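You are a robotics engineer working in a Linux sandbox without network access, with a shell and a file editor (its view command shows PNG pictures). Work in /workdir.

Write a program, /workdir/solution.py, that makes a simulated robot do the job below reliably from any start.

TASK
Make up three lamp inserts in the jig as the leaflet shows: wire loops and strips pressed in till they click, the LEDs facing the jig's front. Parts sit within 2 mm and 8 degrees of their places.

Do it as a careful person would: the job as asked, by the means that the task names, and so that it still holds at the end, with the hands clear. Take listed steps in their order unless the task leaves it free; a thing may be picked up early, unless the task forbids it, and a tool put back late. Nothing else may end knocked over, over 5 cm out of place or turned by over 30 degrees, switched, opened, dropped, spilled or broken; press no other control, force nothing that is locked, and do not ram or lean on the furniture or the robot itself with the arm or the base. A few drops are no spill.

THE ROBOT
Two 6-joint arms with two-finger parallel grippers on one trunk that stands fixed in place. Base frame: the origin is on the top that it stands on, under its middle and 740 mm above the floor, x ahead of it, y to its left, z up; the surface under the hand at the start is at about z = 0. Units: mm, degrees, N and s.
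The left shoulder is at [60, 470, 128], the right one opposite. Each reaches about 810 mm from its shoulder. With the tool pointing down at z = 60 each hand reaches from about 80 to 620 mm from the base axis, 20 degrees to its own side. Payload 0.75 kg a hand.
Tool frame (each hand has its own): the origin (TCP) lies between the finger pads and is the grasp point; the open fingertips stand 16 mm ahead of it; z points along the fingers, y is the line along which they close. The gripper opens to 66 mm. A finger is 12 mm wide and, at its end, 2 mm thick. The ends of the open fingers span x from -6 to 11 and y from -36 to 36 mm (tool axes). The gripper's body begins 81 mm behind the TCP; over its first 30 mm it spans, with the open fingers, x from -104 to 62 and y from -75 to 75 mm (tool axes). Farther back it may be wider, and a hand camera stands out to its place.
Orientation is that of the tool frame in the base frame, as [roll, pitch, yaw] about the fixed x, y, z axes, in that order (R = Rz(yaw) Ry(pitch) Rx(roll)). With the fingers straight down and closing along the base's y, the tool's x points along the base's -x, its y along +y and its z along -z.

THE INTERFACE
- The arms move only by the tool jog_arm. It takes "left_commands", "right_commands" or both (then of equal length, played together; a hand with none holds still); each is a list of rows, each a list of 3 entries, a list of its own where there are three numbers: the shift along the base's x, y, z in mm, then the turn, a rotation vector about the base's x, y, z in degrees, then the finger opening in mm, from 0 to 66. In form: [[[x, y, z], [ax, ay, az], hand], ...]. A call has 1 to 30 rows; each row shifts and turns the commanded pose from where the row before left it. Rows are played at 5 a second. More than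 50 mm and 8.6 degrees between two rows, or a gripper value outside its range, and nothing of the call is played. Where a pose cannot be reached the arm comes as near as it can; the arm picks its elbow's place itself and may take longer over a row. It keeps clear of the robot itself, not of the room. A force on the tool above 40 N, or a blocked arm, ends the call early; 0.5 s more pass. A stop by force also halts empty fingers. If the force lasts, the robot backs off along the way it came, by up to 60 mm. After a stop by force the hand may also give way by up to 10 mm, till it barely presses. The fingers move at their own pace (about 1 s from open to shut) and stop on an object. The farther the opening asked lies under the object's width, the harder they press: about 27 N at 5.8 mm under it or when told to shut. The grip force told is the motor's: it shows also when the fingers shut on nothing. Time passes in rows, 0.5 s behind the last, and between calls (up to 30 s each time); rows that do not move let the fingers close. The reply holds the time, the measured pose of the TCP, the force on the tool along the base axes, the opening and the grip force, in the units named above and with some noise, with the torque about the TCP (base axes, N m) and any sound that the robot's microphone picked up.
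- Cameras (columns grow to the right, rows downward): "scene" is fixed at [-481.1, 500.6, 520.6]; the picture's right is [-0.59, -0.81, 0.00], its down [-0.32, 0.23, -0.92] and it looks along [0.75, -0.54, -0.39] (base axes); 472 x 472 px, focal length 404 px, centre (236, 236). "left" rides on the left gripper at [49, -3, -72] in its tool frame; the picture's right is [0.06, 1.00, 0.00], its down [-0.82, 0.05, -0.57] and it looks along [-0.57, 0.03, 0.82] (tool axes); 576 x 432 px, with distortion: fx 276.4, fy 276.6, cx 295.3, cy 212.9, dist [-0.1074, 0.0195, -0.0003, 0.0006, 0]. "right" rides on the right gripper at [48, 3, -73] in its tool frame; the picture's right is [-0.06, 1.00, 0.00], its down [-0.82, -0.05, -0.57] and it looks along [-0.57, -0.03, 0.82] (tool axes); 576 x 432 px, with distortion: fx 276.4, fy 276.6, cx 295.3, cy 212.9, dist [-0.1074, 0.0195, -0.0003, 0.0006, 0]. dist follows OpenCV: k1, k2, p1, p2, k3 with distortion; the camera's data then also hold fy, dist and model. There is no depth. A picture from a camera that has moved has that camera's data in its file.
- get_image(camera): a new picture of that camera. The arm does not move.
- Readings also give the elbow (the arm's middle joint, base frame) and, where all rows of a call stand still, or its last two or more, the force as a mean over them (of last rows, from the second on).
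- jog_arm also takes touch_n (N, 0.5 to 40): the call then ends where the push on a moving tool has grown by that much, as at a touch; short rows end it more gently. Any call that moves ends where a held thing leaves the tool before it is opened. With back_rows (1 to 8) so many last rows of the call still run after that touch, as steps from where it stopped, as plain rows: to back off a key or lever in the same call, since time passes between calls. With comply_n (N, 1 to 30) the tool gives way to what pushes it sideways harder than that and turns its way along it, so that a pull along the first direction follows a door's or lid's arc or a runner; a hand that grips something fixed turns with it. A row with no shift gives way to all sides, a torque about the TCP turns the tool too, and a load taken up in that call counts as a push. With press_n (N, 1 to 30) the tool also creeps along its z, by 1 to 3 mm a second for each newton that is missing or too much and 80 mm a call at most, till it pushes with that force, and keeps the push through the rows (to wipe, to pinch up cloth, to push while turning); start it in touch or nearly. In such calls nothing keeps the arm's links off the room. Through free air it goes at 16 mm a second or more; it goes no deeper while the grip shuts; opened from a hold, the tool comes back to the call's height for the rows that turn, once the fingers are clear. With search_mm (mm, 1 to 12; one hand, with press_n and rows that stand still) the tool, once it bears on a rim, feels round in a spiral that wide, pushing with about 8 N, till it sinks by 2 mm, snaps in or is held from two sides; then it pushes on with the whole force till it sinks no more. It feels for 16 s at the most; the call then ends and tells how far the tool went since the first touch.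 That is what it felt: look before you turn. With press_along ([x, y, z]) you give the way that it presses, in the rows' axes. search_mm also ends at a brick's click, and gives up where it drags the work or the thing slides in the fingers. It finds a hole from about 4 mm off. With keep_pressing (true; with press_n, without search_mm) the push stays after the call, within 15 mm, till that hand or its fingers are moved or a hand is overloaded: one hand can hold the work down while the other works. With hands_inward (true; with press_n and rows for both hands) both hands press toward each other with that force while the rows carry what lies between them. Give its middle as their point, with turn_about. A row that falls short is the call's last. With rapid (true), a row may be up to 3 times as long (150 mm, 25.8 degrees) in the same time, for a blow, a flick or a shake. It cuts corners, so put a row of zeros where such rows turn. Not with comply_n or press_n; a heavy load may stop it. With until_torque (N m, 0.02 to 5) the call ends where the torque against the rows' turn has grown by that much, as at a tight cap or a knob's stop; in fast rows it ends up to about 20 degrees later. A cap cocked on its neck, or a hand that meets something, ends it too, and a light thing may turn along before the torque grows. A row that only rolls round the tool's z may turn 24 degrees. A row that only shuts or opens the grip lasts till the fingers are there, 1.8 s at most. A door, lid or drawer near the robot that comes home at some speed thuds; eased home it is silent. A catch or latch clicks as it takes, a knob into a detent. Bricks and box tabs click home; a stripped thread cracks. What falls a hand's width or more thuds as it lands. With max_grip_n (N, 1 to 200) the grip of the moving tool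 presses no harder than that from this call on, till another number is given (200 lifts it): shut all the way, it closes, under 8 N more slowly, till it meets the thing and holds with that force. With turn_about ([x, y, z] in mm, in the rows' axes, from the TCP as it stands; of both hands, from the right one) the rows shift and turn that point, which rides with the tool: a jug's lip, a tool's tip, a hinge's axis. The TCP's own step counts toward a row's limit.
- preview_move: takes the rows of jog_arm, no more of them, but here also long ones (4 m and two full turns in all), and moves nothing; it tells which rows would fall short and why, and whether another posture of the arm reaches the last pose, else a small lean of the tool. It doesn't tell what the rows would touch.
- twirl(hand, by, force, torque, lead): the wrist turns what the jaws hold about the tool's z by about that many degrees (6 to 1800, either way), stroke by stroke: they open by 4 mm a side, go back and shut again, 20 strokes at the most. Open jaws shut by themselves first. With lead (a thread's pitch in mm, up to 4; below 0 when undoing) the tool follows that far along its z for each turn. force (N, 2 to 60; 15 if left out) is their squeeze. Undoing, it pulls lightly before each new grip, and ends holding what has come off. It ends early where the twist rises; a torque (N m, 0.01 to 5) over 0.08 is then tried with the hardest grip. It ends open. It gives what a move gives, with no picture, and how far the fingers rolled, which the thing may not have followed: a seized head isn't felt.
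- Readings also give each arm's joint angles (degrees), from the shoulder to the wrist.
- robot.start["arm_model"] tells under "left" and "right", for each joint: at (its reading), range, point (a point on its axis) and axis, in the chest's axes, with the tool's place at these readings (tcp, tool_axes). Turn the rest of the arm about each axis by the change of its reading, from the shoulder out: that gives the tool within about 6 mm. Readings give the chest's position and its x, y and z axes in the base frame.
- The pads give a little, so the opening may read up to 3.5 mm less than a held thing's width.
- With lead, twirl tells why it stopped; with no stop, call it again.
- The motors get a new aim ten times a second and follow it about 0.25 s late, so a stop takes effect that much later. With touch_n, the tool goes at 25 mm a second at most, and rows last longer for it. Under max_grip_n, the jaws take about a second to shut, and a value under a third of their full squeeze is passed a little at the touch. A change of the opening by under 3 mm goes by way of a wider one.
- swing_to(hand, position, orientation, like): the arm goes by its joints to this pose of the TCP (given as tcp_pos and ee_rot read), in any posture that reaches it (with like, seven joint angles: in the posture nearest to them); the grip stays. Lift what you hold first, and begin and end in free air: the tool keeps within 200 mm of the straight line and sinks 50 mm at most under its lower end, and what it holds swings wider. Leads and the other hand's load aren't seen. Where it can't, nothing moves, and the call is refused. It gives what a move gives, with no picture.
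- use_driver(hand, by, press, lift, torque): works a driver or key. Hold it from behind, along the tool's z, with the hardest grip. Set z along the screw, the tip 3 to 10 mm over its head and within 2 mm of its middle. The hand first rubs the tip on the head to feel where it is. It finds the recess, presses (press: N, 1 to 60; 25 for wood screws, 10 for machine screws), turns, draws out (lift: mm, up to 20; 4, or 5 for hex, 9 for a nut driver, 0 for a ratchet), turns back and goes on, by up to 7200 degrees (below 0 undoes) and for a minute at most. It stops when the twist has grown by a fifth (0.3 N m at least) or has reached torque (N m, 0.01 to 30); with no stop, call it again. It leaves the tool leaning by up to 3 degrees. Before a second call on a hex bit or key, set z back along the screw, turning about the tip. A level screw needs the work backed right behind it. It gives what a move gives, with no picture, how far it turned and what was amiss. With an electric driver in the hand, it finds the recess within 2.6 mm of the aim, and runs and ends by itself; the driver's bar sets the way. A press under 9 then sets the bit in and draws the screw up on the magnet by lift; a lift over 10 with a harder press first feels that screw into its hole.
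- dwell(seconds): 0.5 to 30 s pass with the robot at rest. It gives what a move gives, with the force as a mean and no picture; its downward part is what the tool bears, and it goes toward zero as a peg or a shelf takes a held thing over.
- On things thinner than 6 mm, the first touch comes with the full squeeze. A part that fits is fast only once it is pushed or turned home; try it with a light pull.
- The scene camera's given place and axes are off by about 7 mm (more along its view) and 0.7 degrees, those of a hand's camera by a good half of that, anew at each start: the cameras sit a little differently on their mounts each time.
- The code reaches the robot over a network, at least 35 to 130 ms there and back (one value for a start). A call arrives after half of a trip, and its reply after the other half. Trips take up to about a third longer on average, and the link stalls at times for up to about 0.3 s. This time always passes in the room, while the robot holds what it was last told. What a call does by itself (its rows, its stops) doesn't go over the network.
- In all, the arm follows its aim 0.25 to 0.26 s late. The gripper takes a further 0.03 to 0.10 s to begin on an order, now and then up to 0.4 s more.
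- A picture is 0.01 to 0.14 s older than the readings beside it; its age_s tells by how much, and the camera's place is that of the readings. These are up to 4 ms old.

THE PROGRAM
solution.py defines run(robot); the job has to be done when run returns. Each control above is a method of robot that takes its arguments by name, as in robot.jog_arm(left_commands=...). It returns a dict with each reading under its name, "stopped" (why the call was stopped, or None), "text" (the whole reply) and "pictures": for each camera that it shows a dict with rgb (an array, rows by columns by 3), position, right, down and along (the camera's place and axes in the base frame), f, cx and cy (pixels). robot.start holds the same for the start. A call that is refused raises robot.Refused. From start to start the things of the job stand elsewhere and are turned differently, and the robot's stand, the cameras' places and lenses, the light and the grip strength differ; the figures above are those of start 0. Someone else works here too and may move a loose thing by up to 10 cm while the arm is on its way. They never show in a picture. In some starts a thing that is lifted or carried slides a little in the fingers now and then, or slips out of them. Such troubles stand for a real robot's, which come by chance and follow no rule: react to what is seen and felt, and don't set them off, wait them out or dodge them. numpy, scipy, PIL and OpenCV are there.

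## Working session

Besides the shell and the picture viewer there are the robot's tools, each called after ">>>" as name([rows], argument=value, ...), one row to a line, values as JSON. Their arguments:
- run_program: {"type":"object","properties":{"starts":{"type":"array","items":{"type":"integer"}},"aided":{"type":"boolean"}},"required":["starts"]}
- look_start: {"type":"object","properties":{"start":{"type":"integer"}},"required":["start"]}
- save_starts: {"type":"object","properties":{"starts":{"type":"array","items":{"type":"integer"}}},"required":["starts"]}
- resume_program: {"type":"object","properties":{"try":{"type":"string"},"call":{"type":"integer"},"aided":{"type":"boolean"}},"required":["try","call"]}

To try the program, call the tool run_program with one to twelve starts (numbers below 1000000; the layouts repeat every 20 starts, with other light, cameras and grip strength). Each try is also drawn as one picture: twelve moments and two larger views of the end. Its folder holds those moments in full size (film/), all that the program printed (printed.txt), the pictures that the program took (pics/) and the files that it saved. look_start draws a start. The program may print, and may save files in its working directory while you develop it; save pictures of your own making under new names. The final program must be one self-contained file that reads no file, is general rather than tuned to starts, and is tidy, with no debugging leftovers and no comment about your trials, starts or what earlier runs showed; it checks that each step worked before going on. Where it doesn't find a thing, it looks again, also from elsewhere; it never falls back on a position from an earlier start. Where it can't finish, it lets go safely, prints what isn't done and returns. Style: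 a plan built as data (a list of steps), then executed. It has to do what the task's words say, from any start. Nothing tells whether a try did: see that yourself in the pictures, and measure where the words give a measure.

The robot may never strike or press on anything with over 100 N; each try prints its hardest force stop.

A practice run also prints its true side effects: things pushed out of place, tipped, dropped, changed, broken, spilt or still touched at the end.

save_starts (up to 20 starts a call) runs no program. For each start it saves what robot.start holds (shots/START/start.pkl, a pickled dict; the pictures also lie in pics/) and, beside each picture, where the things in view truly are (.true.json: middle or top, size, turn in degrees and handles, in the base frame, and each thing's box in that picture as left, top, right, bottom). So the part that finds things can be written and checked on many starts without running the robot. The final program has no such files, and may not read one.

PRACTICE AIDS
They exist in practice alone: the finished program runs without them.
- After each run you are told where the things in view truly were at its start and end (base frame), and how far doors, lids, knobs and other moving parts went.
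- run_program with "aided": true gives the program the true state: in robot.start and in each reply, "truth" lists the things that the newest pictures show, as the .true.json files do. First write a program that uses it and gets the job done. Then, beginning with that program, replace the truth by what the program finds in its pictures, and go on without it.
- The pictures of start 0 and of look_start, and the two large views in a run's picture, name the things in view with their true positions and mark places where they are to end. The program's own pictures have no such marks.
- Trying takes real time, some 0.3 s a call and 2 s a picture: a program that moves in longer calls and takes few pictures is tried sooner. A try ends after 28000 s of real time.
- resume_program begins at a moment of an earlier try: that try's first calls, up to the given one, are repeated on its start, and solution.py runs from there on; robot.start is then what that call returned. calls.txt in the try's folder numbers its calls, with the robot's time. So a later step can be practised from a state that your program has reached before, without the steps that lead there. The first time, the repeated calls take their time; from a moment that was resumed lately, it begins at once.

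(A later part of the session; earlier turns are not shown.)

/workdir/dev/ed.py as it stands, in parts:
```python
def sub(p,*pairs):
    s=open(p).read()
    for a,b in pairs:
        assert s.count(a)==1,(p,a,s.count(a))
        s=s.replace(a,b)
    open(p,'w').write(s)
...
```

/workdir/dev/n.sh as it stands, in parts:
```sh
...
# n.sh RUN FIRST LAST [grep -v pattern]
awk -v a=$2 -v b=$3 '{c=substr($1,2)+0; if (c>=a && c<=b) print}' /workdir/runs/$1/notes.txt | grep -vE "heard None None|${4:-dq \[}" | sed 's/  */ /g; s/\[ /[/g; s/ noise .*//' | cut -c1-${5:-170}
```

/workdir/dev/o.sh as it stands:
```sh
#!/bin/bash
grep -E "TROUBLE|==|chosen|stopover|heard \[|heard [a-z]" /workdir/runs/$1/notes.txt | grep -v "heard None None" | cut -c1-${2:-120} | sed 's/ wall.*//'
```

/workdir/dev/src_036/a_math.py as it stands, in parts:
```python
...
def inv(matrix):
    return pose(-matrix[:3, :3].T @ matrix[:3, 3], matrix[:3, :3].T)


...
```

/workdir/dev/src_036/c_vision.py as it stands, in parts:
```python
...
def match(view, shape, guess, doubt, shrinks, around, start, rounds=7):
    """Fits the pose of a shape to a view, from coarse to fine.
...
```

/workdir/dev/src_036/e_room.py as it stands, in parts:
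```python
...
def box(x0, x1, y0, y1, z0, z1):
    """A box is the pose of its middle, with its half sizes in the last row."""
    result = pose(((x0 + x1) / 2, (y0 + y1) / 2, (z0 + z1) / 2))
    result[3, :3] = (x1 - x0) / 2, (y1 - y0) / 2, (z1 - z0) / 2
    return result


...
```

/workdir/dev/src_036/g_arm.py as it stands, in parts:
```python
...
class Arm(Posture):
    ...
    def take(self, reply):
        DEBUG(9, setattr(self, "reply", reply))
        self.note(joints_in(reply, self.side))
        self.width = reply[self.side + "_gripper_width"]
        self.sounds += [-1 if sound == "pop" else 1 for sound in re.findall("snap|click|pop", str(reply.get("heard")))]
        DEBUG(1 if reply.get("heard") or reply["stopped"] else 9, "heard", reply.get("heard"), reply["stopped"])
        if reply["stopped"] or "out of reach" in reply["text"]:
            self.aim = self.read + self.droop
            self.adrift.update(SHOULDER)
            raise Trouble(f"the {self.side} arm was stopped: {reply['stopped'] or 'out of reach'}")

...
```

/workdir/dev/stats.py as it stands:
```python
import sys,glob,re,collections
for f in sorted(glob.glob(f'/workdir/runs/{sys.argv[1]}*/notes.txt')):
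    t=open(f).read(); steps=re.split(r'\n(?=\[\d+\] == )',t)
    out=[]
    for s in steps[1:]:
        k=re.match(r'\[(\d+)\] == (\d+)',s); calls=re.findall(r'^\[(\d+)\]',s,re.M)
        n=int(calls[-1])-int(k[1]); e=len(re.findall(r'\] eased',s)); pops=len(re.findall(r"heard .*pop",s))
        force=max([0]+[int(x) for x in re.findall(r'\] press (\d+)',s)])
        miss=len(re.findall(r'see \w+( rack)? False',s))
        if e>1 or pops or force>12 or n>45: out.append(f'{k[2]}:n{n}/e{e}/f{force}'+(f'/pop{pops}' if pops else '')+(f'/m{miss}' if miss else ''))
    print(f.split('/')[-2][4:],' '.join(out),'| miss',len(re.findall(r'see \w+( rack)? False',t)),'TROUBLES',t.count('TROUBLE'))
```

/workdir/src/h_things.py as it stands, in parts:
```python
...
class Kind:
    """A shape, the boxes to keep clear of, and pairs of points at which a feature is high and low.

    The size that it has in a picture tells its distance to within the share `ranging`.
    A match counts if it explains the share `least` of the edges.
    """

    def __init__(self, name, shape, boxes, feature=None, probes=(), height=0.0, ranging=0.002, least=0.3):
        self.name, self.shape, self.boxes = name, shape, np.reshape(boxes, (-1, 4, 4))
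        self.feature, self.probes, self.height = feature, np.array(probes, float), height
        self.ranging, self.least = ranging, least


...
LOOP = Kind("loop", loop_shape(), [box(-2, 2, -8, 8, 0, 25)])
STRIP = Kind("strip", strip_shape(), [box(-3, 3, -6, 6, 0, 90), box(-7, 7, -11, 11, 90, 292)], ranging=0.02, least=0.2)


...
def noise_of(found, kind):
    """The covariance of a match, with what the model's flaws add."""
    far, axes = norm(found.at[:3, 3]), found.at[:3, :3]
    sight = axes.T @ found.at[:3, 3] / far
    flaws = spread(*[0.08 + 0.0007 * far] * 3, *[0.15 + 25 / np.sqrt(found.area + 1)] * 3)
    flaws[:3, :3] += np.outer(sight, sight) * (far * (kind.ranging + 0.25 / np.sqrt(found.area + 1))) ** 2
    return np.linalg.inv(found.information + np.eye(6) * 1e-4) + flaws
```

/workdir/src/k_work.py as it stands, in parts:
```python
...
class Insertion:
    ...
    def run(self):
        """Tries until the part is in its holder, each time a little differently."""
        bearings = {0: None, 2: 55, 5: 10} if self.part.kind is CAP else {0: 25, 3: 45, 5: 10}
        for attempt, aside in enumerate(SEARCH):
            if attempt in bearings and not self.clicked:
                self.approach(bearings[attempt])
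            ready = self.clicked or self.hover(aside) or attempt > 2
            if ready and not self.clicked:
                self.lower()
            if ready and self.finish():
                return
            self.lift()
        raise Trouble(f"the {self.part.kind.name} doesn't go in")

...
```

```bash
cd /workdir; sed -i 's/DEBUG(9, setattr(self, "reply", reply))/DEBUG(9, "heard None None", setattr(self, "reply", reply))/' src/g_arm.py; sed -i 's/grep -vE "heard None None|/grep -vE "heard None None|\\] None$|/' dev/n.sh; dev/n.sh 037_start117 354 377 "dq \[|step \[|see jig True|see cap True" 150 | head -50; dev/n.sh 037_start117 308 315 "xxx" 150; grep "vantage" runs/037_start117/notes.txt | tail -4;  python3 dev/seen.py 037_start117 294 339 strip
```

```text
[354] eased [0.86 -1. -5.64 -0.56 3.7 2.93] False [1.5, -3.2, 0.7]
[355] see strip True 0.88 inn [-0.06 -0.49 0.45 -1.66 -0.07 0.09] prior [0.21 2.27 1.22 2.24 0.29 0.56]
[356] see strip True 0.28 inn [-0.06 -3.16 2.18 -4.18 -0.47 0.13] prior [0.48 1.7 0.88 1.48 0.39 0.62]
[356] doubt True True [0.28 0.4 0.41 0.64 0.34 0.59] pinch [0.54 0.04 0.14 0.29 -1.88 -0.06]
[357] vantage 195.00 28.06 29.15 50.00 0.00 12.00 [30.] [90.19 15.08 104.61 -60.91 49.52 97.7 ]
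[360] see strip True 0.82 inn [0.07 1.13 -0.28 0.82 -0.16 -0.13] prior [0.22 2. 1.08 2.1 0.3 0.56]
[361] see strip True 0.51 inn [0.37 -2.2 0.8 -2.8 -0.37 0.22] prior [0.54 1.42 0.76 1.4 0.37 0.59]
[361] doubt True True [0.59 0.61 0.56 0.89 0.43 0.71] pinch [0.34 0.05 -0.24 0.39 -0.38 -0.24]
[363] settled [-0.31 0.59 -1.46 0.68 0.2 0.1 ] 1
[364] see strip True 0.75 inn [-0.06 1.73 -0.54 1.6 -0.03 0.35] prior [0.15 1.02 0.56 1.14 0.24 0.52]
[365] see strip True 0.66 inn [0.66 0.22 0.1 -1.44 -0.4 0.46] prior [0.49 0.92 0.58 0.99 0.35 0.58]
[365] doubt True True [0.28 0.38 0.33 0.65 0.36 0.61] pinch [0.21 0.05 0.17 0.39 0.12 -0.3 ]
[366] settled [0.09 -0.39 -0.12 -0.17 0.39 0.18] 1
[367] press 0 [0.14 0.8 -6.21 -0.1 0.01 -0. ] False [-1.1, 1.3, 4.5]
[368] press 0 [0.27 0.61 -3.29 -0.26 -0.42 -0.12] False [-1.6, 1.9, 3.4]
[369] press 0 [-0.58 0.9 -0.78 -0.17 -0.79 -0.45] False [-1.7, 1.8, 3.7]
[370] press 0 [-0.71 0.88 -0.58 -0.18 -0.64 -0.36] False [0.0, 2.1, 3.1]
[371] heard snap None
[371] press 3 [-0.54 -0.18 0.56 -0.67 0.08 0.46] True [0.2, -1.6, 3.1]
[372] press 3 [-0.78 -0.02 0.61 -0.82 0.24 0.74] True [-3.2, 2.9, 6.2]
[373] eased [-0.87 0.02 0.44 -0.89 0.28 0.83] True [-0.9, 0.8, 2.3]
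[376] see ring True 0.78 inn [-0.68 1.26 -0.47 -0.16 0.22 0.22] prior [0.85 0.71 0.85 0.23 0.32 0.37]
[377] see ring True 0.70 inn [-1.17 -0.09 -0.35 0.11 -0.06 0.03] prior [0.51 0.42 0.5 0.19 0.21 0.28]
[377] seated True True [0.32 0.29 -0.12 -0.08 0.08 -3.1 ]
[377] == 12 strip in the left ring wall 863
[377] chosen strip 0.37 left [358.64 284. 11.99] 1.80 0.16
[308] dq [0. -0.48 0. 2.4 -0.95 -2.08] got [-0.03 -0.44 -0.04 2.18 -1.15 -1.91] bias [-0.06 0.11 0.33 -0.09 0.21 0.1 ]
[308] step [-1.05 0.14 0.24 1.86 0.2 -0.07]
[309] dq [0. 0. 0. 0.34 0.15 -0.39] got [0.04 -0.07 0.03 0.51 0.34 -0.5 ] bias [-0.06 0.11 0.33 -0.14 0.16 0.13]
[309] step [0.59 -0.09 -0.06 1.87 -0.07 0.21]
[310] dq [0. 0. 0. -0.08 0. 0.5 ] got [-0.03 0.02 -0.08 -0.59 -0.22 0.71] bias [-0.06 0.11 0.48 0.01 0.25 0.07]
[310] step [-1.23 0.75 -0.81 2.04 0.36 0.05]
[311] dq [0. 0. 0. 0.68 0. -0.89] got [-0.01 0.01 -0.01 0.7 -0. -0.6 ] bias [-0.06 0.11 0.48 0.01 0.25 -0.02]
[311] step [-0.25 -0.04 0.19 1.74 0.21 0.24]
[312] dq [0. 0. 0. 0. 0. -0.3] got [-0.01 -0.01 -0.01 -0. 0.01 -0.4 ] bias [-0.06 0.11 0.48 0.01 0.25 0.01]
[312] step [0.06 0.08 -0.01 1.77 -0.11 0.03]
[313] dq [0. 0. 0. 0.09 0. 0.12] got [0. 0. 0. 0.22 -0.01 -0.08] bias [-0.06 0.11 0.48 -0.03 0.25 0.19]
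[313] step [0.27 -0.21 0.32 1.67 -0.07 0.14]
[314] dq [0. 0. 0. -0.14 0. 0.18] got [-0.01 -0.01 -0.01 -0.11 -0.01 0.19] bias [-0.06 0.11 0.48 -0.04 0.25 0.19]
[314] step [0.05 0.01 0.07 1.72 0.05 0.16]
[315] dq [0. 0. 0. 0. 0. 0.02] got [-0. -0.01 0.02 -0.1 -0. -0.3 ] bias [-0.06 0.11 0.48 0.04 0.25 0.41]
[315] settled [0.31 0.06 -0.03 1.76 -0.26 -0.07] 8
[259] vantage 160.00 27.97 28.29 50.00 0.00 12.00 [30.] [ 85.32   5.27 122.68 -69.24  42.35 105.73]
[291] vantage 160.00 27.96 14.41 50.00 0.00 12.00 [28.07] [ 89.61  27.57  88.01 -56.33  62.56 101.5 ]
[357] vantage 195.00 28.06 29.15 50.00 0.00 12.00 [30.] [ 90.19  15.08 104.61 -60.91  49.52  97.7 ]
[387] vantage 195.00 28.19 28.44 50.00 0.00 12.00 [29.06] [ 90.32  30.54  79.47 -54.53  54.8   87.41]
```

View /workdir/view/a.png

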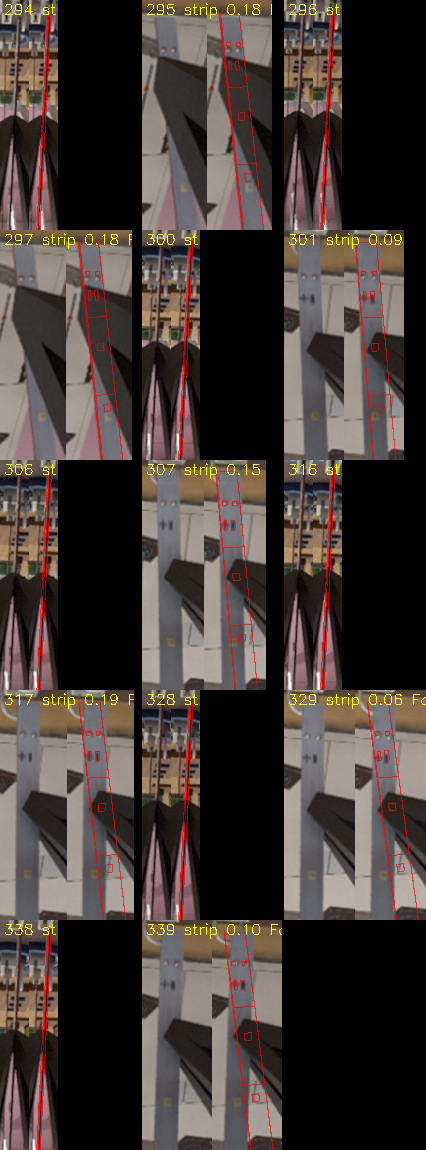

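```bash
cd /workdir; cat > dev/stripstat.py <<'EOF'
import pickle,glob,sys,re,numpy as np
exec(open('/workdir/src/a_math.py').read())
np.set_printoptions(precision=2,suppress=True,linewidth=200)
rows=[]
for f in sorted(glob.glob('/workdir/runs/03[267]_*/notes.txt')):
    held=False
    for l in open(f):
        if '] shut' in l: held=True
        if '] == ' in l: held=False
        m=re.match(r'\[(\d+)\]\s+see strip (True|False) (\S+) inn \[(.*?)\] prior \[(.*?)\] noise \[(.*?)\]',l)
        if m: rows.append((f.split('/')[-2],int(m[1]),held,m[2]=='True',float(m[3]),*(np.array(m[k].split(),float) for k in (4,5,6))))
H=[r for r in rows if r[2]]
edge=[r for r in H if r[7][1]>2*r[7][0]]; face=[r for r in H if not r[7][1]>2*r[7][0]]
for name,S in (('edge',edge),('face',face)):
    G=[r for r in S if r[3]]
    print(name,len(S),'failed',len(S)-len(G),'score pct',np.percentile([r[4] for r in S],[2,5,25,50,75]))
    print('  mean inn',np.mean([r[5] for r in G],0),'\n  sd',np.std([r[5] for r in G],0),'\n  prior',np.median([r[6] for r in G],0),'\n  noise',np.median([r[7] for r in G],0))
print([(r[0][4:],r[1],r[4]) for r in H if not r[3]])
EOF
python3 dev/stripstat.py
```

```text
edge 217 failed 0 score pct [0.71 0.72 0.77 0.8  0.83]
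  mean inn [ 0.05  0.65  0.28  0.43 -0.27  0.02] 
  sd [0.19 1.77 1.25 1.57 0.24 0.37] 
  prior [0.21 2.05 0.93 2.06 0.29 0.63] 
  noise [0.26 2.74 1.44 1.77 0.67 1.72]
face 259 failed 7 score pct [0.18 0.34 0.52 0.6  0.72]
  mean inn [ 0.61  0.94  0.62 -0.27 -0.18  0.85] 
  sd [0.61 1.46 1.03 1.27 0.23 0.62] 
  prior [0.57 1.21 0.79 1.15 0.41 0.67] 
  noise [4.21 2.69 2.05 1.85 2.84 3.86]
[('start117', 295, 0.18), ('start117', 297, 0.18), ('start117', 301, 0.09), ('start117', 307, 0.15), ('start117', 317, 0.19), ('start117', 329, 0.06), ('start117', 339, 0.1)]
```

```bash
cd /workdir; cat > /tmp/e6.py <<'EOF'
exec(open('/workdir/dev/ed.py').read())
sub('src/h_things.py',
('''    The size that it has in a picture tells its distance to within the share `ranging`.
''','''    A picture tells its distance to within the share `ranging`, and its lean toward the camera to within `leaning` degrees.
'''),
('height=0.0, ranging=0.002, least=0.3):','height=0.0, ranging=0.002, leaning=0.0, least=0.3):'),
('self.ranging, self.least = ranging, least','self.ranging, self.leaning, self.least = ranging, leaning, least'),
('''box(-7, 7, -11, 11, 90, 292)], ranging=0.02, least=0.2)''','''box(-7, 7, -11, 11, 90, 292)],
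             ranging=0.02, leaning=4.0, least=0.2)'''),
('''    return np.linalg.inv(found.information''','''    flaws[3:, 3:] += np.outer(np.cross(sight, Z), np.cross(sight, Z)) * kind.leaning ** 2
    return np.linalg.inv(found.information'''))
sub('src/k_work.py',('{0: 25, 3: 45, 5: 10}','{0: 25, 2: 45, 4: 10, 6: 35}'))
EOF
python3 /tmp/e6.py; dev/build.sh 99 0
```

```text
(no output)
```

>>> run_program(starts=[137,140,141,143,144,145,146,147,148,150,151,153])

```text
start 137: the program ran to its end; ended at 542 s after 380 calls; force stops 0; side effects: none; picture: runs/038_start137/film.png
truly, at the start (base frame, mm): switch cap middle [195.0, 293.0, 11.0], turned -56.0 degrees; switch cap middle [130.0, 75.0, 11.0], turned 155.0 degrees; switch cap middle [96.0, 341.0, 11.0], turned -10.0 degrees; wire loop middle [239.0, -179.0, 24.0], turned -90.0 degrees; wire loop middle [239.0, -224.0, 24.0], turned -90.0 degrees; light strip middle [367.0, 398.0, 156.0], turned 180.0 degrees; wire loop middle [239.0, -269.0, 24.0], turned -90.0 degrees; wire loop middle [291.0, -179.0, 24.0], turned -90.0 degrees; light strip middle [367.0, 340.0, 156.0], turned 180.0 degrees; wire loop middle [291.0, -224.0, 24.0], turned -90.0 degrees; wire loop middle [291.0, -271.0, 24.0], turned -90.0 degrees; light strip middle [367.0, 282.0, 156.0], turned 180.0 degrees; insert leaflet middle [467.0, 17.0, 133.0], turned -95.0 degrees; led stick middle [357.0, -482.0, 44.0], turned -90.0 degrees; battery middle [313.0, -482.0, 35.0], turned -90.0 degrees; white knob middle [220.0, -460.0, 8.0], turned -90.0 degrees
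truly, at the end (base frame, mm): switch cap middle [267.0, -40.0, 23.0], turned 178.0 degrees; switch cap middle [267.0, 140.0, 23.0], turned 180.0 degrees; switch cap middle [266.0, 50.0, 23.0], turned 179.0 degrees; wire loop middle [257.0, 51.0, 28.0], turned -1.0 degrees; wire loop middle [281.0, 140.0, 28.0], turned 0.0 degrees; light strip middle [270.0, -40.0, 169.0], turned 177.0 degrees; wire loop middle [281.0, 50.0, 28.0], turned -2.0 degrees; wire loop middle [258.0, -40.0, 28.0], turned -1.0 degrees; light strip middle [269.0, 50.0, 169.0], turned 179.0 degrees; wire loop middle [257.0, 140.0, 28.0], turned 0.0 degrees; wire loop middle [282.0, -40.0, 28.0], turned -1.0 degrees; light strip middle [269.0, 140.0, 169.0], turned -180.0 degrees; led stick middle [357.0, -482.0, 44.0], turned -90.0 degrees; battery middle [313.0, -482.0, 35.0], turned -90.0 degrees; led stick middle [357.0, -530.0, 44.0], turned -90.0 degrees; battery middle [313.0, -530.0, 35.0], turned -90.0 degrees
All three inserts are made up.
calls 380 pics 103 wall 852 cpu 92

start 140: the program ran to its end; ended at 498 s after 344 calls; force stops 0; side effects: none; picture: runs/038_start140/film.png
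truly, at the start (base frame, mm): switch cap middle [193.0, 202.0, 11.0], turned -19.0 degrees; switch cap middle [97.0, 8.0, 11.0], turned 22.0 degrees; switch cap middle [232.0, 391.0, 11.0], turned -173.0 degrees; wire loop middle [239.0, -229.0, 24.0], turned -90.0 degrees; wire loop middle [239.0, -274.0, 24.0], turned -90.0 degrees; light strip middle [367.0, 348.0, 156.0], turned 180.0 degrees; wire loop middle [239.0, -319.0, 24.0], turned -90.0 degrees; wire loop middle [291.0, -229.0, 24.0], turned -90.0 degrees; light strip middle [367.0, 290.0, 156.0], turned 180.0 degrees; wire loop middle [291.0, -274.0, 24.0], turned -90.0 degrees; wire loop middle [291.0, -321.0, 24.0], turned -90.0 degrees; light strip middle [367.0, 232.0, 156.0], turned 180.0 degrees; insert leaflet middle [498.0, -73.0, 133.0], turned -74.0 degrees; led stick middle [357.0, -532.0, 44.0], turned -90.0 degrees; battery middle [313.0, -532.0, 35.0], turned -90.0 degrees; white knob middle [220.0, -510.0, 8.0], turned -90.0 degrees
truly, at the end (base frame, mm): switch cap middle [267.0, -90.0, 23.0], turned -180.0 degrees; switch cap middle [267.0, 0.0, 23.0], turned 179.0 degrees; switch cap middle [267.0, 90.0, 23.0], turned 179.0 degrees; wire loop middle [281.0, -1.0, 28.0], turned 0.0 degrees; wire loop middle [257.0, 90.0, 28.0], turned 0.0 degrees; light strip middle [270.0, -90.0, 169.0], turned 180.0 degrees; wire loop middle [281.0, 90.0, 28.0], turned 0.0 degrees; wire loop middle [258.0, -90.0, 28.0], turned 0.0 degrees; light strip middle [269.0, 0.0, 169.0], turned -179.0 degrees; wire loop middle [282.0, -90.0, 28.0], turned 2.0 degrees; wire loop middle [257.0, 0.0, 28.0], turned -1.0 degrees; light strip middle [269.0, 90.0, 169.0], turned 180.0 degrees; led stick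 middle [357.0, -532.0, 44.0], turned -90.0 degrees; battery middle [313.0, -532.0, 35.0], turned -90.0 degrees; led stick middle [357.0, -580.0, 44.0], turned -90.0 degrees; battery middle [313.0, -580.0, 35.0], turned -90.0 degrees
cap in the left ring: the cap isn't seen where it was
All three inserts are made up.
calls 344 pics 99 wall 794 cpu 87

start 141: the program ran to its end; ended at 593 s after 444 calls; force stops 0; side effects: none; picture: runs/038_start141/film.png
truly, at the start (base frame, mm): switch cap middle [329.0, 74.0, 11.0], turned -2.0 degrees; switch cap middle [93.0, -14.0, 11.0], turned 83.0 degrees; switch cap middle [230.0, 325.0, 11.0], turned 64.0 degrees; light strip middle [313.0, 398.0, 156.0], turned 180.0 degrees; wire loop middle [241.0, -179.0, 24.0], turned -90.0 degrees; light strip middle [317.0, 340.0, 156.0], turned 180.0 degrees; wire loop middle [241.0, -224.0, 24.0], turned -90.0 degrees; wire loop middle [241.0, -271.0, 24.0], turned -90.0 degrees; light strip middle [317.0, 282.0, 156.0], turned 180.0 degrees; insert leaflet middle [485.0, -47.0, 133.0], turned -94.0 degrees; led stick middle [307.0, -482.0, 44.0], turned -90.0 degrees; battery middle [263.0, -482.0, 35.0], turned -90.0 degrees; led stick middle [307.0, -530.0, 44.0], turned -90.0 degrees; battery middle [263.0, -530.0, 35.0], turned -90.0 degrees; led stick middle [307.0, -578.0, 44.0], turned -90.0 degrees; battery middle [263.0, -578.0, 35.0], turned -90.0 degrees
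truly, at the end (base frame, mm): switch cap middle [217.0, -40.0, 23.0], turned -179.0 degrees; switch cap middle [217.0, 140.0, 23.0], turned -180.0 degrees; switch cap middle [217.0, 50.0, 23.0], turned 180.0 degrees; wire loop middle [207.0, 50.0, 28.0], turned -2.0 degrees; wire loop middle [231.0, 140.0, 28.0], turned -1.0 degrees; light strip middle [219.0, -40.0, 169.0], turned -179.0 degrees; wire loop middle [231.0, 49.0, 28.0], turned 0.0 degrees; wire loop middle [207.0, -40.0, 28.0], turned 2.0 degrees; light strip middle [219.0, 50.0, 169.0], turned -180.0 degrees; wire loop middle [207.0, 139.0, 28.0], turned 0.0 degrees; wire loop middle [231.0, -40.0, 28.0], turned -1.0 degrees; light strip middle [219.0, 140.0, 169.0], turned -180.0 degrees; led stick middle [307.0, -482.0, 44.0], turned -90.0 degrees; battery middle [263.0, -482.0, 35.0], turned -90.0 degrees; led stick middle [307.0, -530.0, 44.0], turned -90.0 degrees; battery middle [263.0, -530.0, 35.0], turned -90.0 degrees
All three inserts are made up.
calls 444 pics 113 wall 925 cpu 95

start 143: the program ran to its end; ended at 526 s after 367 calls; force stops 0; side effects: none; picture: runs/038_start143/film.png
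truly, at the start (base frame, mm): switch cap middle [165.0, 75.0, 11.0], turned -120.0 degrees; switch cap middle [156.0, 170.0, 11.0], turned 171.0 degrees; switch cap middle [182.0, 258.0, 11.0], turned -70.0 degrees; wire loop middle [239.0, -229.0, 24.0], turned -90.0 degrees; wire loop middle [239.0, -274.0, 24.0], turned -90.0 degrees; light strip middle [367.0, 348.0, 156.0], turned 180.0 degrees; wire loop middle [239.0, -319.0, 24.0], turned -90.0 degrees; wire loop middle [291.0, -229.0, 24.0], turned -90.0 degrees; light strip middle [367.0, 290.0, 156.0], turned 180.0 degrees; wire loop middle [291.0, -274.0, 24.0], turned -90.0 degrees; wire loop middle [291.0, -321.0, 24.0], turned -90.0 degrees; light strip middle [367.0, 232.0, 156.0], turned 180.0 degrees; led stick middle [357.0, -532.0, 44.0], turned -90.0 degrees; battery middle [313.0, -532.0, 35.0], turned -90.0 degrees; white knob middle [220.0, -510.0, 8.0], turned -90.0 degrees; insert leaflet middle [462.0, -135.0, 133.0], turned -82.0 degrees
truly, at the end (base frame, mm): switch cap middle [267.0, -90.0, 23.0], turned -180.0 degrees; switch cap middle [267.0, 0.0, 23.0], turned 180.0 degrees; switch cap middle [267.0, 90.0, 23.0], turned 179.0 degrees; wire loop middle [281.0, 0.0, 28.0], turned 0.0 degrees; wire loop middle [257.0, 91.0, 28.0], turned 0.0 degrees; light strip middle [269.0, -90.0, 169.0], turned -179.0 degrees; wire loop middle [281.0, 90.0, 28.0], turned 1.0 degrees; wire loop middle [257.0, -90.0, 28.0], turned 1.0 degrees; light strip middle [269.0, 0.0, 169.0], turned 180.0 degrees; wire loop middle [281.0, -90.0, 28.0], turned 0.0 degrees; wire loop middle [257.0, 0.0, 28.0], turned -1.0 degrees; light strip middle [269.0, 90.0, 169.0], turned 178.0 degrees; led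 stick middle [357.0, -532.0, 44.0], turned -90.0 degrees; battery middle [313.0, -532.0, 35.0], turned -90.0 degrees; led stick middle [357.0, -580.0, 44.0], turned -90.0 degrees; battery middle [313.0, -580.0, 35.0], turned -90.0 degrees
All three inserts are made up.
calls 367 pics 97 wall 822 cpu 84

start 144: the program ran to its end; ended at 518 s after 366 calls; force stops 0; side effects: none; picture: runs/038_start144/film.png
truly, at the start (base frame, mm): switch cap middle [346.0, 219.0, 11.0], turned 146.0 degrees; switch cap middle [241.0, 549.0, 11.0], turned 97.0 degrees; switch cap middle [140.0, 122.0, 11.0], turned -55.0 degrees; wire loop middle [239.0, -79.0, 24.0], turned -90.0 degrees; wire loop middle [239.0, -124.0, 24.0], turned -90.0 degrees; light strip middle [367.0, 498.0, 156.0], turned 180.0 degrees; wire loop middle [239.0, -169.0, 24.0], turned -90.0 degrees; wire loop middle [291.0, -79.0, 24.0], turned -90.0 degrees; light strip middle [367.0, 440.0, 156.0], turned 180.0 degrees; wire loop middle [291.0, -124.0, 24.0], turned -90.0 degrees; wire loop middle [291.0, -171.0, 24.0], turned -90.0 degrees; light strip middle [367.0, 382.0, 156.0], turned 180.0 degrees; insert leaflet middle [518.0, 5.0, 133.0], turned -98.0 degrees; led stick middle [357.0, -382.0, 44.0], turned -90.0 degrees; battery middle [313.0, -382.0, 35.0], turned -90.0 degrees; white knob middle [220.0, -360.0, 8.0], turned -90.0 degrees
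truly, at the end (base frame, mm): switch cap middle [266.0, 240.0, 23.0], turned 179.0 degrees; switch cap middle [267.0, 150.0, 23.0], turned 179.0 degrees; switch cap middle [266.0, 60.0, 23.0], turned 179.0 degrees; wire loop middle [281.0, 240.0, 28.0], turned 0.0 degrees; wire loop middle [281.0, 150.0, 28.0], turned -1.0 degrees; light strip middle [269.0, 60.0, 169.0], turned 177.0 degrees; wire loop middle [281.0, 60.0, 28.0], turned 1.0 degrees; wire loop middle [257.0, 240.0, 28.0], turned -2.0 degrees; light strip middle [269.0, 150.0, 169.0], turned 180.0 degrees; wire loop middle [257.0, 150.0, 28.0], turned -1.0 degrees; wire loop middle [257.0, 61.0, 28.0], turned 0.0 degrees; light strip middle [269.0, 240.0, 169.0], turned 179.0 degrees; led stick middle [357.0, -382.0, 44.0], turned -90.0 degrees; led stick middle [357.0, -430.0, 44.0], turned -90.0 degrees; battery middle [313.0, -382.0, 35.0], turned -90.0 degrees; battery middle [313.0, -430.0, 35.0], turned -90.0 degrees
All three inserts are made up.
calls 366 pics 93 wall 780 cpu 82

start 145: the program ran to its end; ended at 546 s after 367 calls; force stops 0; side effects: none; picture: runs/038_start145/film.png
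truly, at the start (base frame, mm): switch cap middle [309.0, 425.0, 11.0], turned -142.0 degrees; switch cap middle [122.0, 2.0, 11.0], turned -25.0 degrees; switch cap middle [116.0, 224.0, 11.0], turned -156.0 degrees; wire loop middle [239.0, -229.0, 24.0], turned -90.0 degrees; light strip middle [367.0, 348.0, 156.0], turned 180.0 degrees; wire loop middle [291.0, -229.0, 24.0], turned -90.0 degrees; light strip middle [367.0, 290.0, 156.0], turned 180.0 degrees; wire loop middle [291.0, -274.0, 24.0], turned -90.0 degrees; wire loop middle [291.0, -321.0, 24.0], turned -90.0 degrees; light strip middle [367.0, 232.0, 156.0], turned 180.0 degrees; insert leaflet middle [519.0, -23.0, 133.0], turned -105.0 degrees; led stick middle [357.0, -532.0, 44.0], turned -90.0 degrees; battery middle [313.0, -532.0, 35.0], turned -90.0 degrees; led stick middle [357.0, -580.0, 44.0], turned -90.0 degrees; battery middle [313.0, -580.0, 35.0], turned -90.0 degrees; led stick middle [357.0, -628.0, 44.0], turned -90.0 degrees
truly, at the end (base frame, mm): switch cap middle [267.0, -90.0, 23.0], turned 180.0 degrees; switch cap middle [267.0, 0.0, 23.0], turned 178.0 degrees; switch cap middle [267.0, 90.0, 23.0], turned 178.0 degrees; wire loop middle [281.0, -1.0, 28.0], turned -3.0 degrees; wire loop middle [257.0, 90.0, 28.0], turned -1.0 degrees; light strip middle [269.0, -90.0, 169.0], turned -179.0 degrees; wire loop middle [281.0, 90.0, 28.0], turned -2.0 degrees; wire loop middle [257.0, -90.0, 28.0], turned -1.0 degrees; light strip middle [269.0, 0.0, 169.0], turned 178.0 degrees; wire loop middle [281.0, -90.0, 28.0], turned -1.0 degrees; wire loop middle [257.0, 0.0, 28.0], turned -3.0 degrees; light strip middle [269.0, 90.0, 169.0], turned 179.0 degrees;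 led stick middle [357.0, -532.0, 44.0], turned -90.0 degrees; battery middle [313.0, -532.0, 35.0], turned -90.0 degrees; led stick middle [357.0, -580.0, 44.0], turned -90.0 degrees; battery middle [313.0, -580.0, 35.0], turned -90.0 degrees
cap in the right ring: the cap isn't seen where it was
All three inserts are made up.
calls 367 pics 100 wall 868 cpu 96

start 146: the program ran to its end; ended at 570 s after 433 calls; force stops 0; side effects: none; picture: runs/038_start146/film.png
truly, at the start (base frame, mm): switch cap middle [216.0, 164.0, 11.0], turned -124.0 degrees; switch cap middle [337.0, 358.0, 11.0], turned -159.0 degrees; switch cap middle [279.0, 454.0, 11.0], turned -11.0 degrees; wire loop middle [289.0, -179.0, 24.0], turned -90.0 degrees; wire loop middle [289.0, -224.0, 24.0], turned -90.0 degrees; light strip middle [417.0, 398.0, 156.0], turned 180.0 degrees; wire loop middle [289.0, -269.0, 24.0], turned -90.0 degrees; wire loop middle [341.0, -179.0, 24.0], turned -90.0 degrees; light strip middle [417.0, 340.0, 156.0], turned 180.0 degrees; wire loop middle [341.0, -224.0, 24.0], turned -90.0 degrees; wire loop middle [341.0, -271.0, 24.0], turned -90.0 degrees; light strip middle [417.0, 282.0, 156.0], turned 180.0 degrees; led stick middle [407.0, -482.0, 44.0], turned -90.0 degrees; battery middle [363.0, -482.0, 35.0], turned -90.0 degrees; led stick middle [407.0, -530.0, 44.0], turned -90.0 degrees; white knob middle [270.0, -460.0, 8.0], turned -90.0 degrees
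truly, at the end (base frame, mm): switch cap middle [317.0, 140.0, 23.0], turned -179.0 degrees; switch cap middle [317.0, 50.0, 23.0], turned 179.0 degrees; switch cap middle [316.0, -40.0, 23.0], turned 179.0 degrees; wire loop middle [307.0, 50.0, 28.0], turned 0.0 degrees; wire loop middle [331.0, 141.0, 28.0], turned 1.0 degrees; light strip middle [319.0, -40.0, 169.0], turned 179.0 degrees; wire loop middle [331.0, 49.0, 28.0], turned -1.0 degrees; wire loop middle [307.0, -39.0, 28.0], turned -1.0 degrees; light strip middle [319.0, 50.0, 169.0], turned 178.0 degrees; wire loop middle [307.0, 140.0, 28.0], turned 2.0 degrees; wire loop middle [331.0, -40.0, 28.0], turned 1.0 degrees; light strip middle [319.0, 140.0, 169.0], turned 180.0 degrees; led stick middle [407.0, -482.0, 44.0], turned -90.0 degrees; battery middle [363.0, -482.0, 35.0], turned -90.0 degrees; led stick middle [407.0, -530.0, 44.0], turned -90.0 degrees; battery middle [363.0, -530.0, 35.0], turned -90.0 degrees
All three inserts are made up.
calls 433 pics 117 wall 926 cpu 103

start 147: the program ran to its end; ended at 495 s after 350 calls; force stops 0; side effects: none; picture: runs/038_start147/film.png
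truly, at the start (base frame, mm): switch cap middle [338.0, 368.0, 11.0], turned -137.0 degrees; switch cap middle [107.0, 269.0, 11.0], turned -2.0 degrees; switch cap middle [190.0, 153.0, 11.0], turned -69.0 degrees; wire loop middle [289.0, -229.0, 24.0], turned -90.0 degrees; light strip middle [417.0, 348.0, 156.0], turned 180.0 degrees; wire loop middle [341.0, -229.0, 24.0], turned -90.0 degrees; light strip middle [417.0, 290.0, 156.0], turned 180.0 degrees; wire loop middle [341.0, -274.0, 24.0], turned -90.0 degrees; wire loop middle [341.0, -321.0, 24.0], turned -90.0 degrees; light strip middle [417.0, 232.0, 156.0], turned 180.0 degrees; led stick middle [407.0, -532.0, 44.0], turned -90.0 degrees; battery middle [363.0, -532.0, 35.0], turned -90.0 degrees; led stick middle [407.0, -580.0, 44.0], turned -90.0 degrees; battery middle [363.0, -580.0, 35.0], turned -90.0 degrees; insert leaflet middle [547.0, -48.0, 133.0], turned -89.0 degrees; led stick middle [407.0, -628.0, 44.0], turned -90.0 degrees
truly, at the end (base frame, mm): switch cap middle [317.0, 0.0, 23.0], turned -180.0 degrees; switch cap middle [316.0, 90.0, 23.0], turned 178.0 degrees; switch cap middle [316.0, -90.0, 23.0], turned 179.0 degrees; wire loop middle [307.0, 0.0, 28.0], turned 0.0 degrees; light strip middle [306.0, -39.0, 13.0], turned -21.0 degrees; wire loop middle [331.0, 0.0, 28.0], turned 1.0 degrees; wire loop middle [307.0, -89.0, 28.0], turned -1.0 degrees; light strip middle [319.0, -90.0, 169.0], turned 179.0 degrees; wire loop middle [307.0, 90.0, 28.0], turned -3.0 degrees; wire loop middle [331.0, -90.0, 28.0], turned -1.0 degrees; light strip middle [319.0, 0.0, 169.0], turned -179.0 degrees; led stick middle [407.0, -532.0, 44.0], turned -90.0 degrees;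 battery middle [363.0, -532.0, 35.0], turned -90.0 degrees; white knob middle [270.0, -510.0, 8.0], turned -90.0 degrees; led stick middle [407.0, -580.0, 44.0], turned -90.0 degrees; battery middle [363.0, -580.0, 35.0], turned -90.0 degrees
strip in the right ring: the strip has left the fingers
strip in the left ring: no strip is found
strip in the left ring: no strip is found
strip in the left ring: no strip is found
strip in the left ring: no strip is found
strip in the left ring: no strip is found
strip in the left ring: no strip is found
strip in the left ring: no strip is found
strip in the left ring: no strip is found
Not done: strip in the left ring
calls 350 pics 93 wall 769 cpu 79

start 148: the program ran to its end; ended at 520 s after 359 calls; force stops 0; side effects: none; picture: runs/038_start148/film.png
truly, at the start (base frame, mm): switch cap middle [179.0, 67.0, 11.0], turned -101.0 degrees; switch cap middle [553.0, 399.0, 11.0], turned -70.0 degrees; switch cap middle [169.0, 142.0, 11.0], turned -160.0 degrees; wire loop middle [289.0, -129.0, 24.0], turned -90.0 degrees; wire loop middle [289.0, -174.0, 24.0], turned -90.0 degrees; light strip middle [417.0, 448.0, 156.0], turned 180.0 degrees; wire loop middle [341.0, -129.0, 24.0], turned -90.0 degrees; light strip middle [417.0, 390.0, 156.0], turned 180.0 degrees; wire loop middle [341.0, -174.0, 24.0], turned -90.0 degrees; wire loop middle [341.0, -221.0, 24.0], turned -90.0 degrees; light strip middle [417.0, 332.0, 156.0], turned 180.0 degrees; led stick middle [407.0, -432.0, 44.0], turned -90.0 degrees; insert leaflet middle [562.0, 72.0, 133.0], turned -92.0 degrees; battery middle [363.0, -432.0, 35.0], turned -90.0 degrees; led stick middle [407.0, -480.0, 44.0],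 turned -90.0 degrees; battery middle [363.0, -480.0, 35.0], turned -90.0 degrees
truly, at the end (base frame, mm): switch cap middle [317.0, 190.0, 23.0], turned 178.0 degrees; switch cap middle [317.0, 100.0, 23.0], turned 179.0 degrees; switch cap middle [317.0, 10.0, 23.0], turned -180.0 degrees; wire loop middle [331.0, 10.0, 28.0], turned 0.0 degrees; wire loop middle [331.0, 190.0, 28.0], turned 2.0 degrees; light strip middle [319.0, 10.0, 169.0], turned -179.0 degrees; wire loop middle [307.0, 100.0, 28.0], turned -2.0 degrees; wire loop middle [307.0, 10.0, 28.0], turned 3.0 degrees; light strip middle [319.0, 100.0, 169.0], turned 178.0 degrees; wire loop middle [307.0, 190.0, 28.0], turned -4.0 degrees; wire loop middle [331.0, 100.0, 28.0], turned 3.0 degrees; light strip middle [319.0, 190.0, 169.0], turned 178.0 degrees; led stick middle [407.0, -432.0, 44.0], turned -90.0 degrees; battery middle [363.0, -432.0, 35.0], turned -90.0 degrees; led stick middle [407.0, -480.0, 44.0], turned -90.0 degrees; battery middle [363.0, -480.0, 35.0], turned -90.0 degrees
All three inserts are made up.
calls 359 pics 97 wall 826 cpu 85

start 150: the program ran to its end; ended at 556 s after 377 calls; force stops 0; side effects: none; picture: runs/038_start150/film.png
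truly, at the start (base frame, mm): switch cap middle [419.0, 145.0, 11.0], turned 151.0 degrees; switch cap middle [332.0, 292.0, 11.0], turned 103.0 degrees; switch cap middle [439.0, 230.0, 11.0], turned -80.0 degrees; wire loop middle [289.0, -129.0, 24.0], turned -90.0 degrees; wire loop middle [289.0, -174.0, 24.0], turned -90.0 degrees; light strip middle [417.0, 448.0, 156.0], turned 180.0 degrees; wire loop middle [289.0, -219.0, 24.0], turned -90.0 degrees; wire loop middle [341.0, -129.0, 24.0], turned -90.0 degrees; light strip middle [417.0, 390.0, 156.0], turned -180.0 degrees; wire loop middle [341.0, -174.0, 24.0], turned -90.0 degrees; wire loop middle [341.0, -221.0, 24.0], turned -90.0 degrees; light strip middle [417.0, 332.0, 156.0], turned -180.0 degrees; insert leaflet middle [591.0, 163.0, 133.0], turned -92.0 degrees; white knob middle [270.0, -410.0, 8.0], turned -90.0 degrees; battery middle [363.0, -432.0, 35.0], turned -90.0 degrees; battery middle [363.0, -480.0, 35.0], turned -90.0 degrees
truly, at the end (base frame, mm): switch cap middle [317.0, 10.0, 23.0], turned 178.0 degrees; switch cap middle [316.0, 100.0, 23.0], turned -179.0 degrees; switch cap middle [316.0, 190.0, 23.0], turned 179.0 degrees; wire loop middle [331.0, 10.0, 28.0], turned 0.0 degrees; wire loop middle [331.0, 190.0, 28.0], turned -1.0 degrees; light strip middle [319.0, 10.0, 169.0], turned 178.0 degrees; wire loop middle [331.0, 101.0, 28.0], turned 1.0 degrees; wire loop middle [307.0, 10.0, 28.0], turned -2.0 degrees; light strip middle [319.0, 100.0, 169.0], turned -179.0 degrees; wire loop middle [307.0, 191.0, 28.0], turned 0.0 degrees; wire loop middle [307.0, 100.0, 28.0], turned 0.0 degrees; light strip middle [319.0, 190.0, 169.0], turned 177.0 degrees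; led stick middle [407.0, -432.0, 44.0], turned -90.0 degrees; battery middle [363.0, -432.0, 35.0], turned -90.0 degrees; led stick middle [407.0, -480.0, 44.0], turned -90.0 degrees; battery middle [363.0, -480.0, 35.0], turned -90.0 degrees
cap in the left ring: the cap isn't seen where it was
All three inserts are made up.
calls 377 pics 100 wall 858 cpu 93

start 151: the program ran to its end; ended at 538 s after 374 calls; force stops 0; side effects: none; picture: runs/038_start151/film.png
truly, at the start (base frame, mm): switch cap middle [564.0, 252.0, 11.0], turned 65.0 degrees; switch cap middle [415.0, 70.0, 11.0], turned 17.0 degrees; switch cap middle [183.0, -50.0, 11.0], turned 122.0 degrees; wire loop middle [289.0, -229.0, 24.0], turned -90.0 degrees; wire loop middle [289.0, -274.0, 24.0], turned -90.0 degrees; light strip middle [417.0, 348.0, 156.0], turned 180.0 degrees; wire loop middle [289.0, -319.0, 24.0], turned -90.0 degrees; wire loop middle [341.0, -229.0, 24.0], turned -90.0 degrees; light strip middle [417.0, 290.0, 156.0], turned 180.0 degrees; wire loop middle [341.0, -274.0, 24.0], turned -90.0 degrees; wire loop middle [341.0, -321.0, 24.0], turned -90.0 degrees; light strip middle [417.0, 232.0, 156.0], turned 180.0 degrees; insert leaflet middle [585.0, -99.0, 133.0], turned -86.0 degrees; battery middle [363.0, -532.0, 35.0], turned -90.0 degrees; white knob middle [270.0, -510.0, 8.0], turned -90.0 degrees; led stick middle [407.0, -532.0, 44.0], turned -90.0 degrees
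truly, at the end (base frame, mm): switch cap middle [317.0, 0.0, 23.0], turned -179.0 degrees; switch cap middle [317.0, 90.0, 23.0], turned 179.0 degrees; switch cap middle [317.0, -90.0, 23.0], turned -178.0 degrees; wire loop middle [331.0, 1.0, 28.0], turned 0.0 degrees; wire loop middle [332.0, 90.0, 28.0], turned 0.0 degrees; light strip middle [319.0, -90.0, 169.0], turned -178.0 degrees; wire loop middle [308.0, 90.0, 28.0], turned -1.0 degrees; wire loop middle [307.0, -90.0, 28.0], turned 1.0 degrees; light strip middle [319.0, 0.0, 169.0], turned -179.0 degrees; wire loop middle [331.0, -90.0, 28.0], turned 1.0 degrees; wire loop middle [307.0, 0.0, 28.0], turned 1.0 degrees; light strip middle [320.0, 90.0, 169.0], turned 178.0 degrees; led stick middle [407.0, -532.0, 44.0], turned -90.0 degrees; battery middle [363.0, -532.0, 35.0], turned -90.0 degrees; white knob middle [270.0, -510.0, 8.0], turned -90.0 degrees; led stick middle [407.0, -580.0, 44.0], turned -90.0 degrees
All three inserts are made up.
calls 374 pics 100 wall 835 cpu 87

start 153: the program ran to its end; ended at 486 s after 351 calls; force stops 0; side effects: none; picture: runs/038_start153/film.png
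truly, at the start (base frame, mm): switch cap middle [428.0, 71.0, 11.0], turned -106.0 degrees; switch cap middle [215.0, 253.0, 11.0], turned 112.0 degrees; switch cap middle [144.0, 76.0, 11.0], turned 18.0 degrees; wire loop middle [289.0, -179.0, 24.0], turned -90.0 degrees; wire loop middle [289.0, -224.0, 24.0], turned -90.0 degrees; light strip middle [417.0, 398.0, 156.0], turned 180.0 degrees; wire loop middle [289.0, -269.0, 24.0], turned -90.0 degrees; wire loop middle [341.0, -179.0, 24.0], turned -90.0 degrees; light strip middle [417.0, 340.0, 156.0], turned 180.0 degrees; wire loop middle [341.0, -224.0, 24.0], turned -90.0 degrees; wire loop middle [341.0, -271.0, 24.0], turned -90.0 degrees; light strip middle [417.0, 282.0, 156.0], turned 180.0 degrees; led stick middle [407.0, -482.0, 44.0], turned -90.0 degrees; battery middle [363.0, -482.0, 35.0], turned -90.0 degrees; led stick middle [407.0, -530.0, 44.0], turned -90.0 degrees; battery middle [363.0, -530.0, 35.0], turned -90.0 degrees
truly, at the end (base frame, mm): switch cap middle [316.0, 50.0, 23.0], turned 179.0 degrees; switch cap middle [316.0, 140.0, 23.0], turned 179.0 degrees; switch cap middle [316.0, -40.0, 23.0], turned 180.0 degrees; wire loop middle [307.0, 51.0, 28.0], turned -1.0 degrees; wire loop middle [331.0, 140.0, 28.0], turned 0.0 degrees; light strip middle [319.0, -40.0, 169.0], turned 180.0 degrees; wire loop middle [331.0, 50.0, 28.0], turned 2.0 degrees; wire loop middle [307.0, -40.0, 28.0], turned 1.0 degrees; light strip middle [319.0, 50.0, 169.0], turned -180.0 degrees; wire loop middle [307.0, 141.0, 28.0], turned 0.0 degrees; wire loop middle [331.0, -40.0, 28.0], turned -1.0 degrees; light strip middle [319.0, 140.0, 169.0], turned 179.0 degrees; led stick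 middle [407.0, -482.0, 44.0], turned -90.0 degrees; battery middle [363.0, -482.0, 35.0], turned -90.0 degrees; led stick middle [407.0, -530.0, 44.0], turned -90.0 degrees; battery middle [363.0, -530.0, 35.0], turned -90.0 degrees
All three inserts are made up.
calls 351 pics 97 wall 758 cpu 85
```

```bash
cd /workdir; dev/o.sh 038_start147 200 | head -80; python3 dev/stats.py 038
```

```text
[0] == 0 find the jig, the racks and the leaflet
[18] == 1 cap in the right ring
[18] chosen cap 1.00 left [192.02 158.84   0.  ] 6.36 0.56
[45] == 2 cap in the left ring
[45] chosen cap 0.27 left [109.01 272.73   0.  ] 6.36 0.24
[66] == 3 cap in the middle ring
[66] chosen cap 0.24 left [344.93 371.99   0.  ] 6.36 0.24
[90] == 4 back loop in the left ring
[90] chosen loop 0.49 right [ 293.41 -273.04   12.  ] 1.90 0.25
[113] heard snap None
[120] == 5 front loop in the left ring
[120] chosen loop 0.25 right [ 344.31 -273.87   12.  ] 1.90 0.25
[142] heard snap None
[148] == 6 back loop in the middle ring
[148] chosen loop 0.00 right [ 292.48 -318.77   12.  ] 1.90 0.00
[170] heard snap None
[177] == 7 front loop in the middle ring
[177] chosen loop 0.00 right [ 292.6  -229.05   12.  ] 1.90 0.00
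[201] heard snap None
[207] == 8 back loop in the right ring
[207] chosen loop 0.00 right [ 344.49 -319.21   11.98] 1.90 0.00
[229] heard snap None
[235] == 9 front loop in the right ring
[235] chosen loop 0.00 right [ 344.64 -229.38   11.97] 1.90 0.00
[256] heard snap None
[262] == 10 strip in the right ring
[262] chosen strip 0.01 left [420.47 349.03  11.98] 1.80 0.01
[276] TROUBLE the strip has left the fingers
[276] == 10 strip in the right ring
[276] chosen strip 0.01 left [420.29 291.13  11.97] 1.80 0.01
[306] heard snap None
[312] == 11 strip in the middle ring
[312] chosen strip 0.37 left [419.61 233.35  11.96] 1.80 0.16
[342] heard snap None
[348] == 12 strip in the left ring
[348] TROUBLE no strip is found
[348] == 12 strip in the left ring
[348] TROUBLE no strip is found
[348] == 12 strip in the left ring
[348] TROUBLE no strip is found
[348] == 12 strip in the left ring
[348] TROUBLE no strip is found
[348] == 12 strip in the left ring
[348] TROUBLE no strip is found
[348] == 12 strip in the left ring
[348] TROUBLE no strip is found
[348] == 12 strip in the left ring
[348] TROUBLE no strip is found
[348] == 12 strip in the left ring
[348] TROUBLE no strip is found
start137 2:n32/e2/f6 | miss 5 TROUBLES 0
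start140  | miss 5 TROUBLES 1
start141 1:n91/e5/f6 | miss 2 TROUBLES 0
start143  | miss 2 TROUBLES 0
start144 8:n33/e1/f3/pop1/m1 | miss 10 TROUBLES 0
start145  | miss 5 TROUBLES 1
start146 1:n56/e3/f6/m1 2:n52/e3/f6 | miss 4 TROUBLES 0
start147  | miss 11 TROUBLES 9
start148  | miss 1 TROUBLES 0
start150 3:n26/e2/f6 | miss 10 TROUBLES 1
start151 3:n36/e3/f6 | miss 1 TROUBLES 0
start153  | miss 4 TROUBLES 0
```

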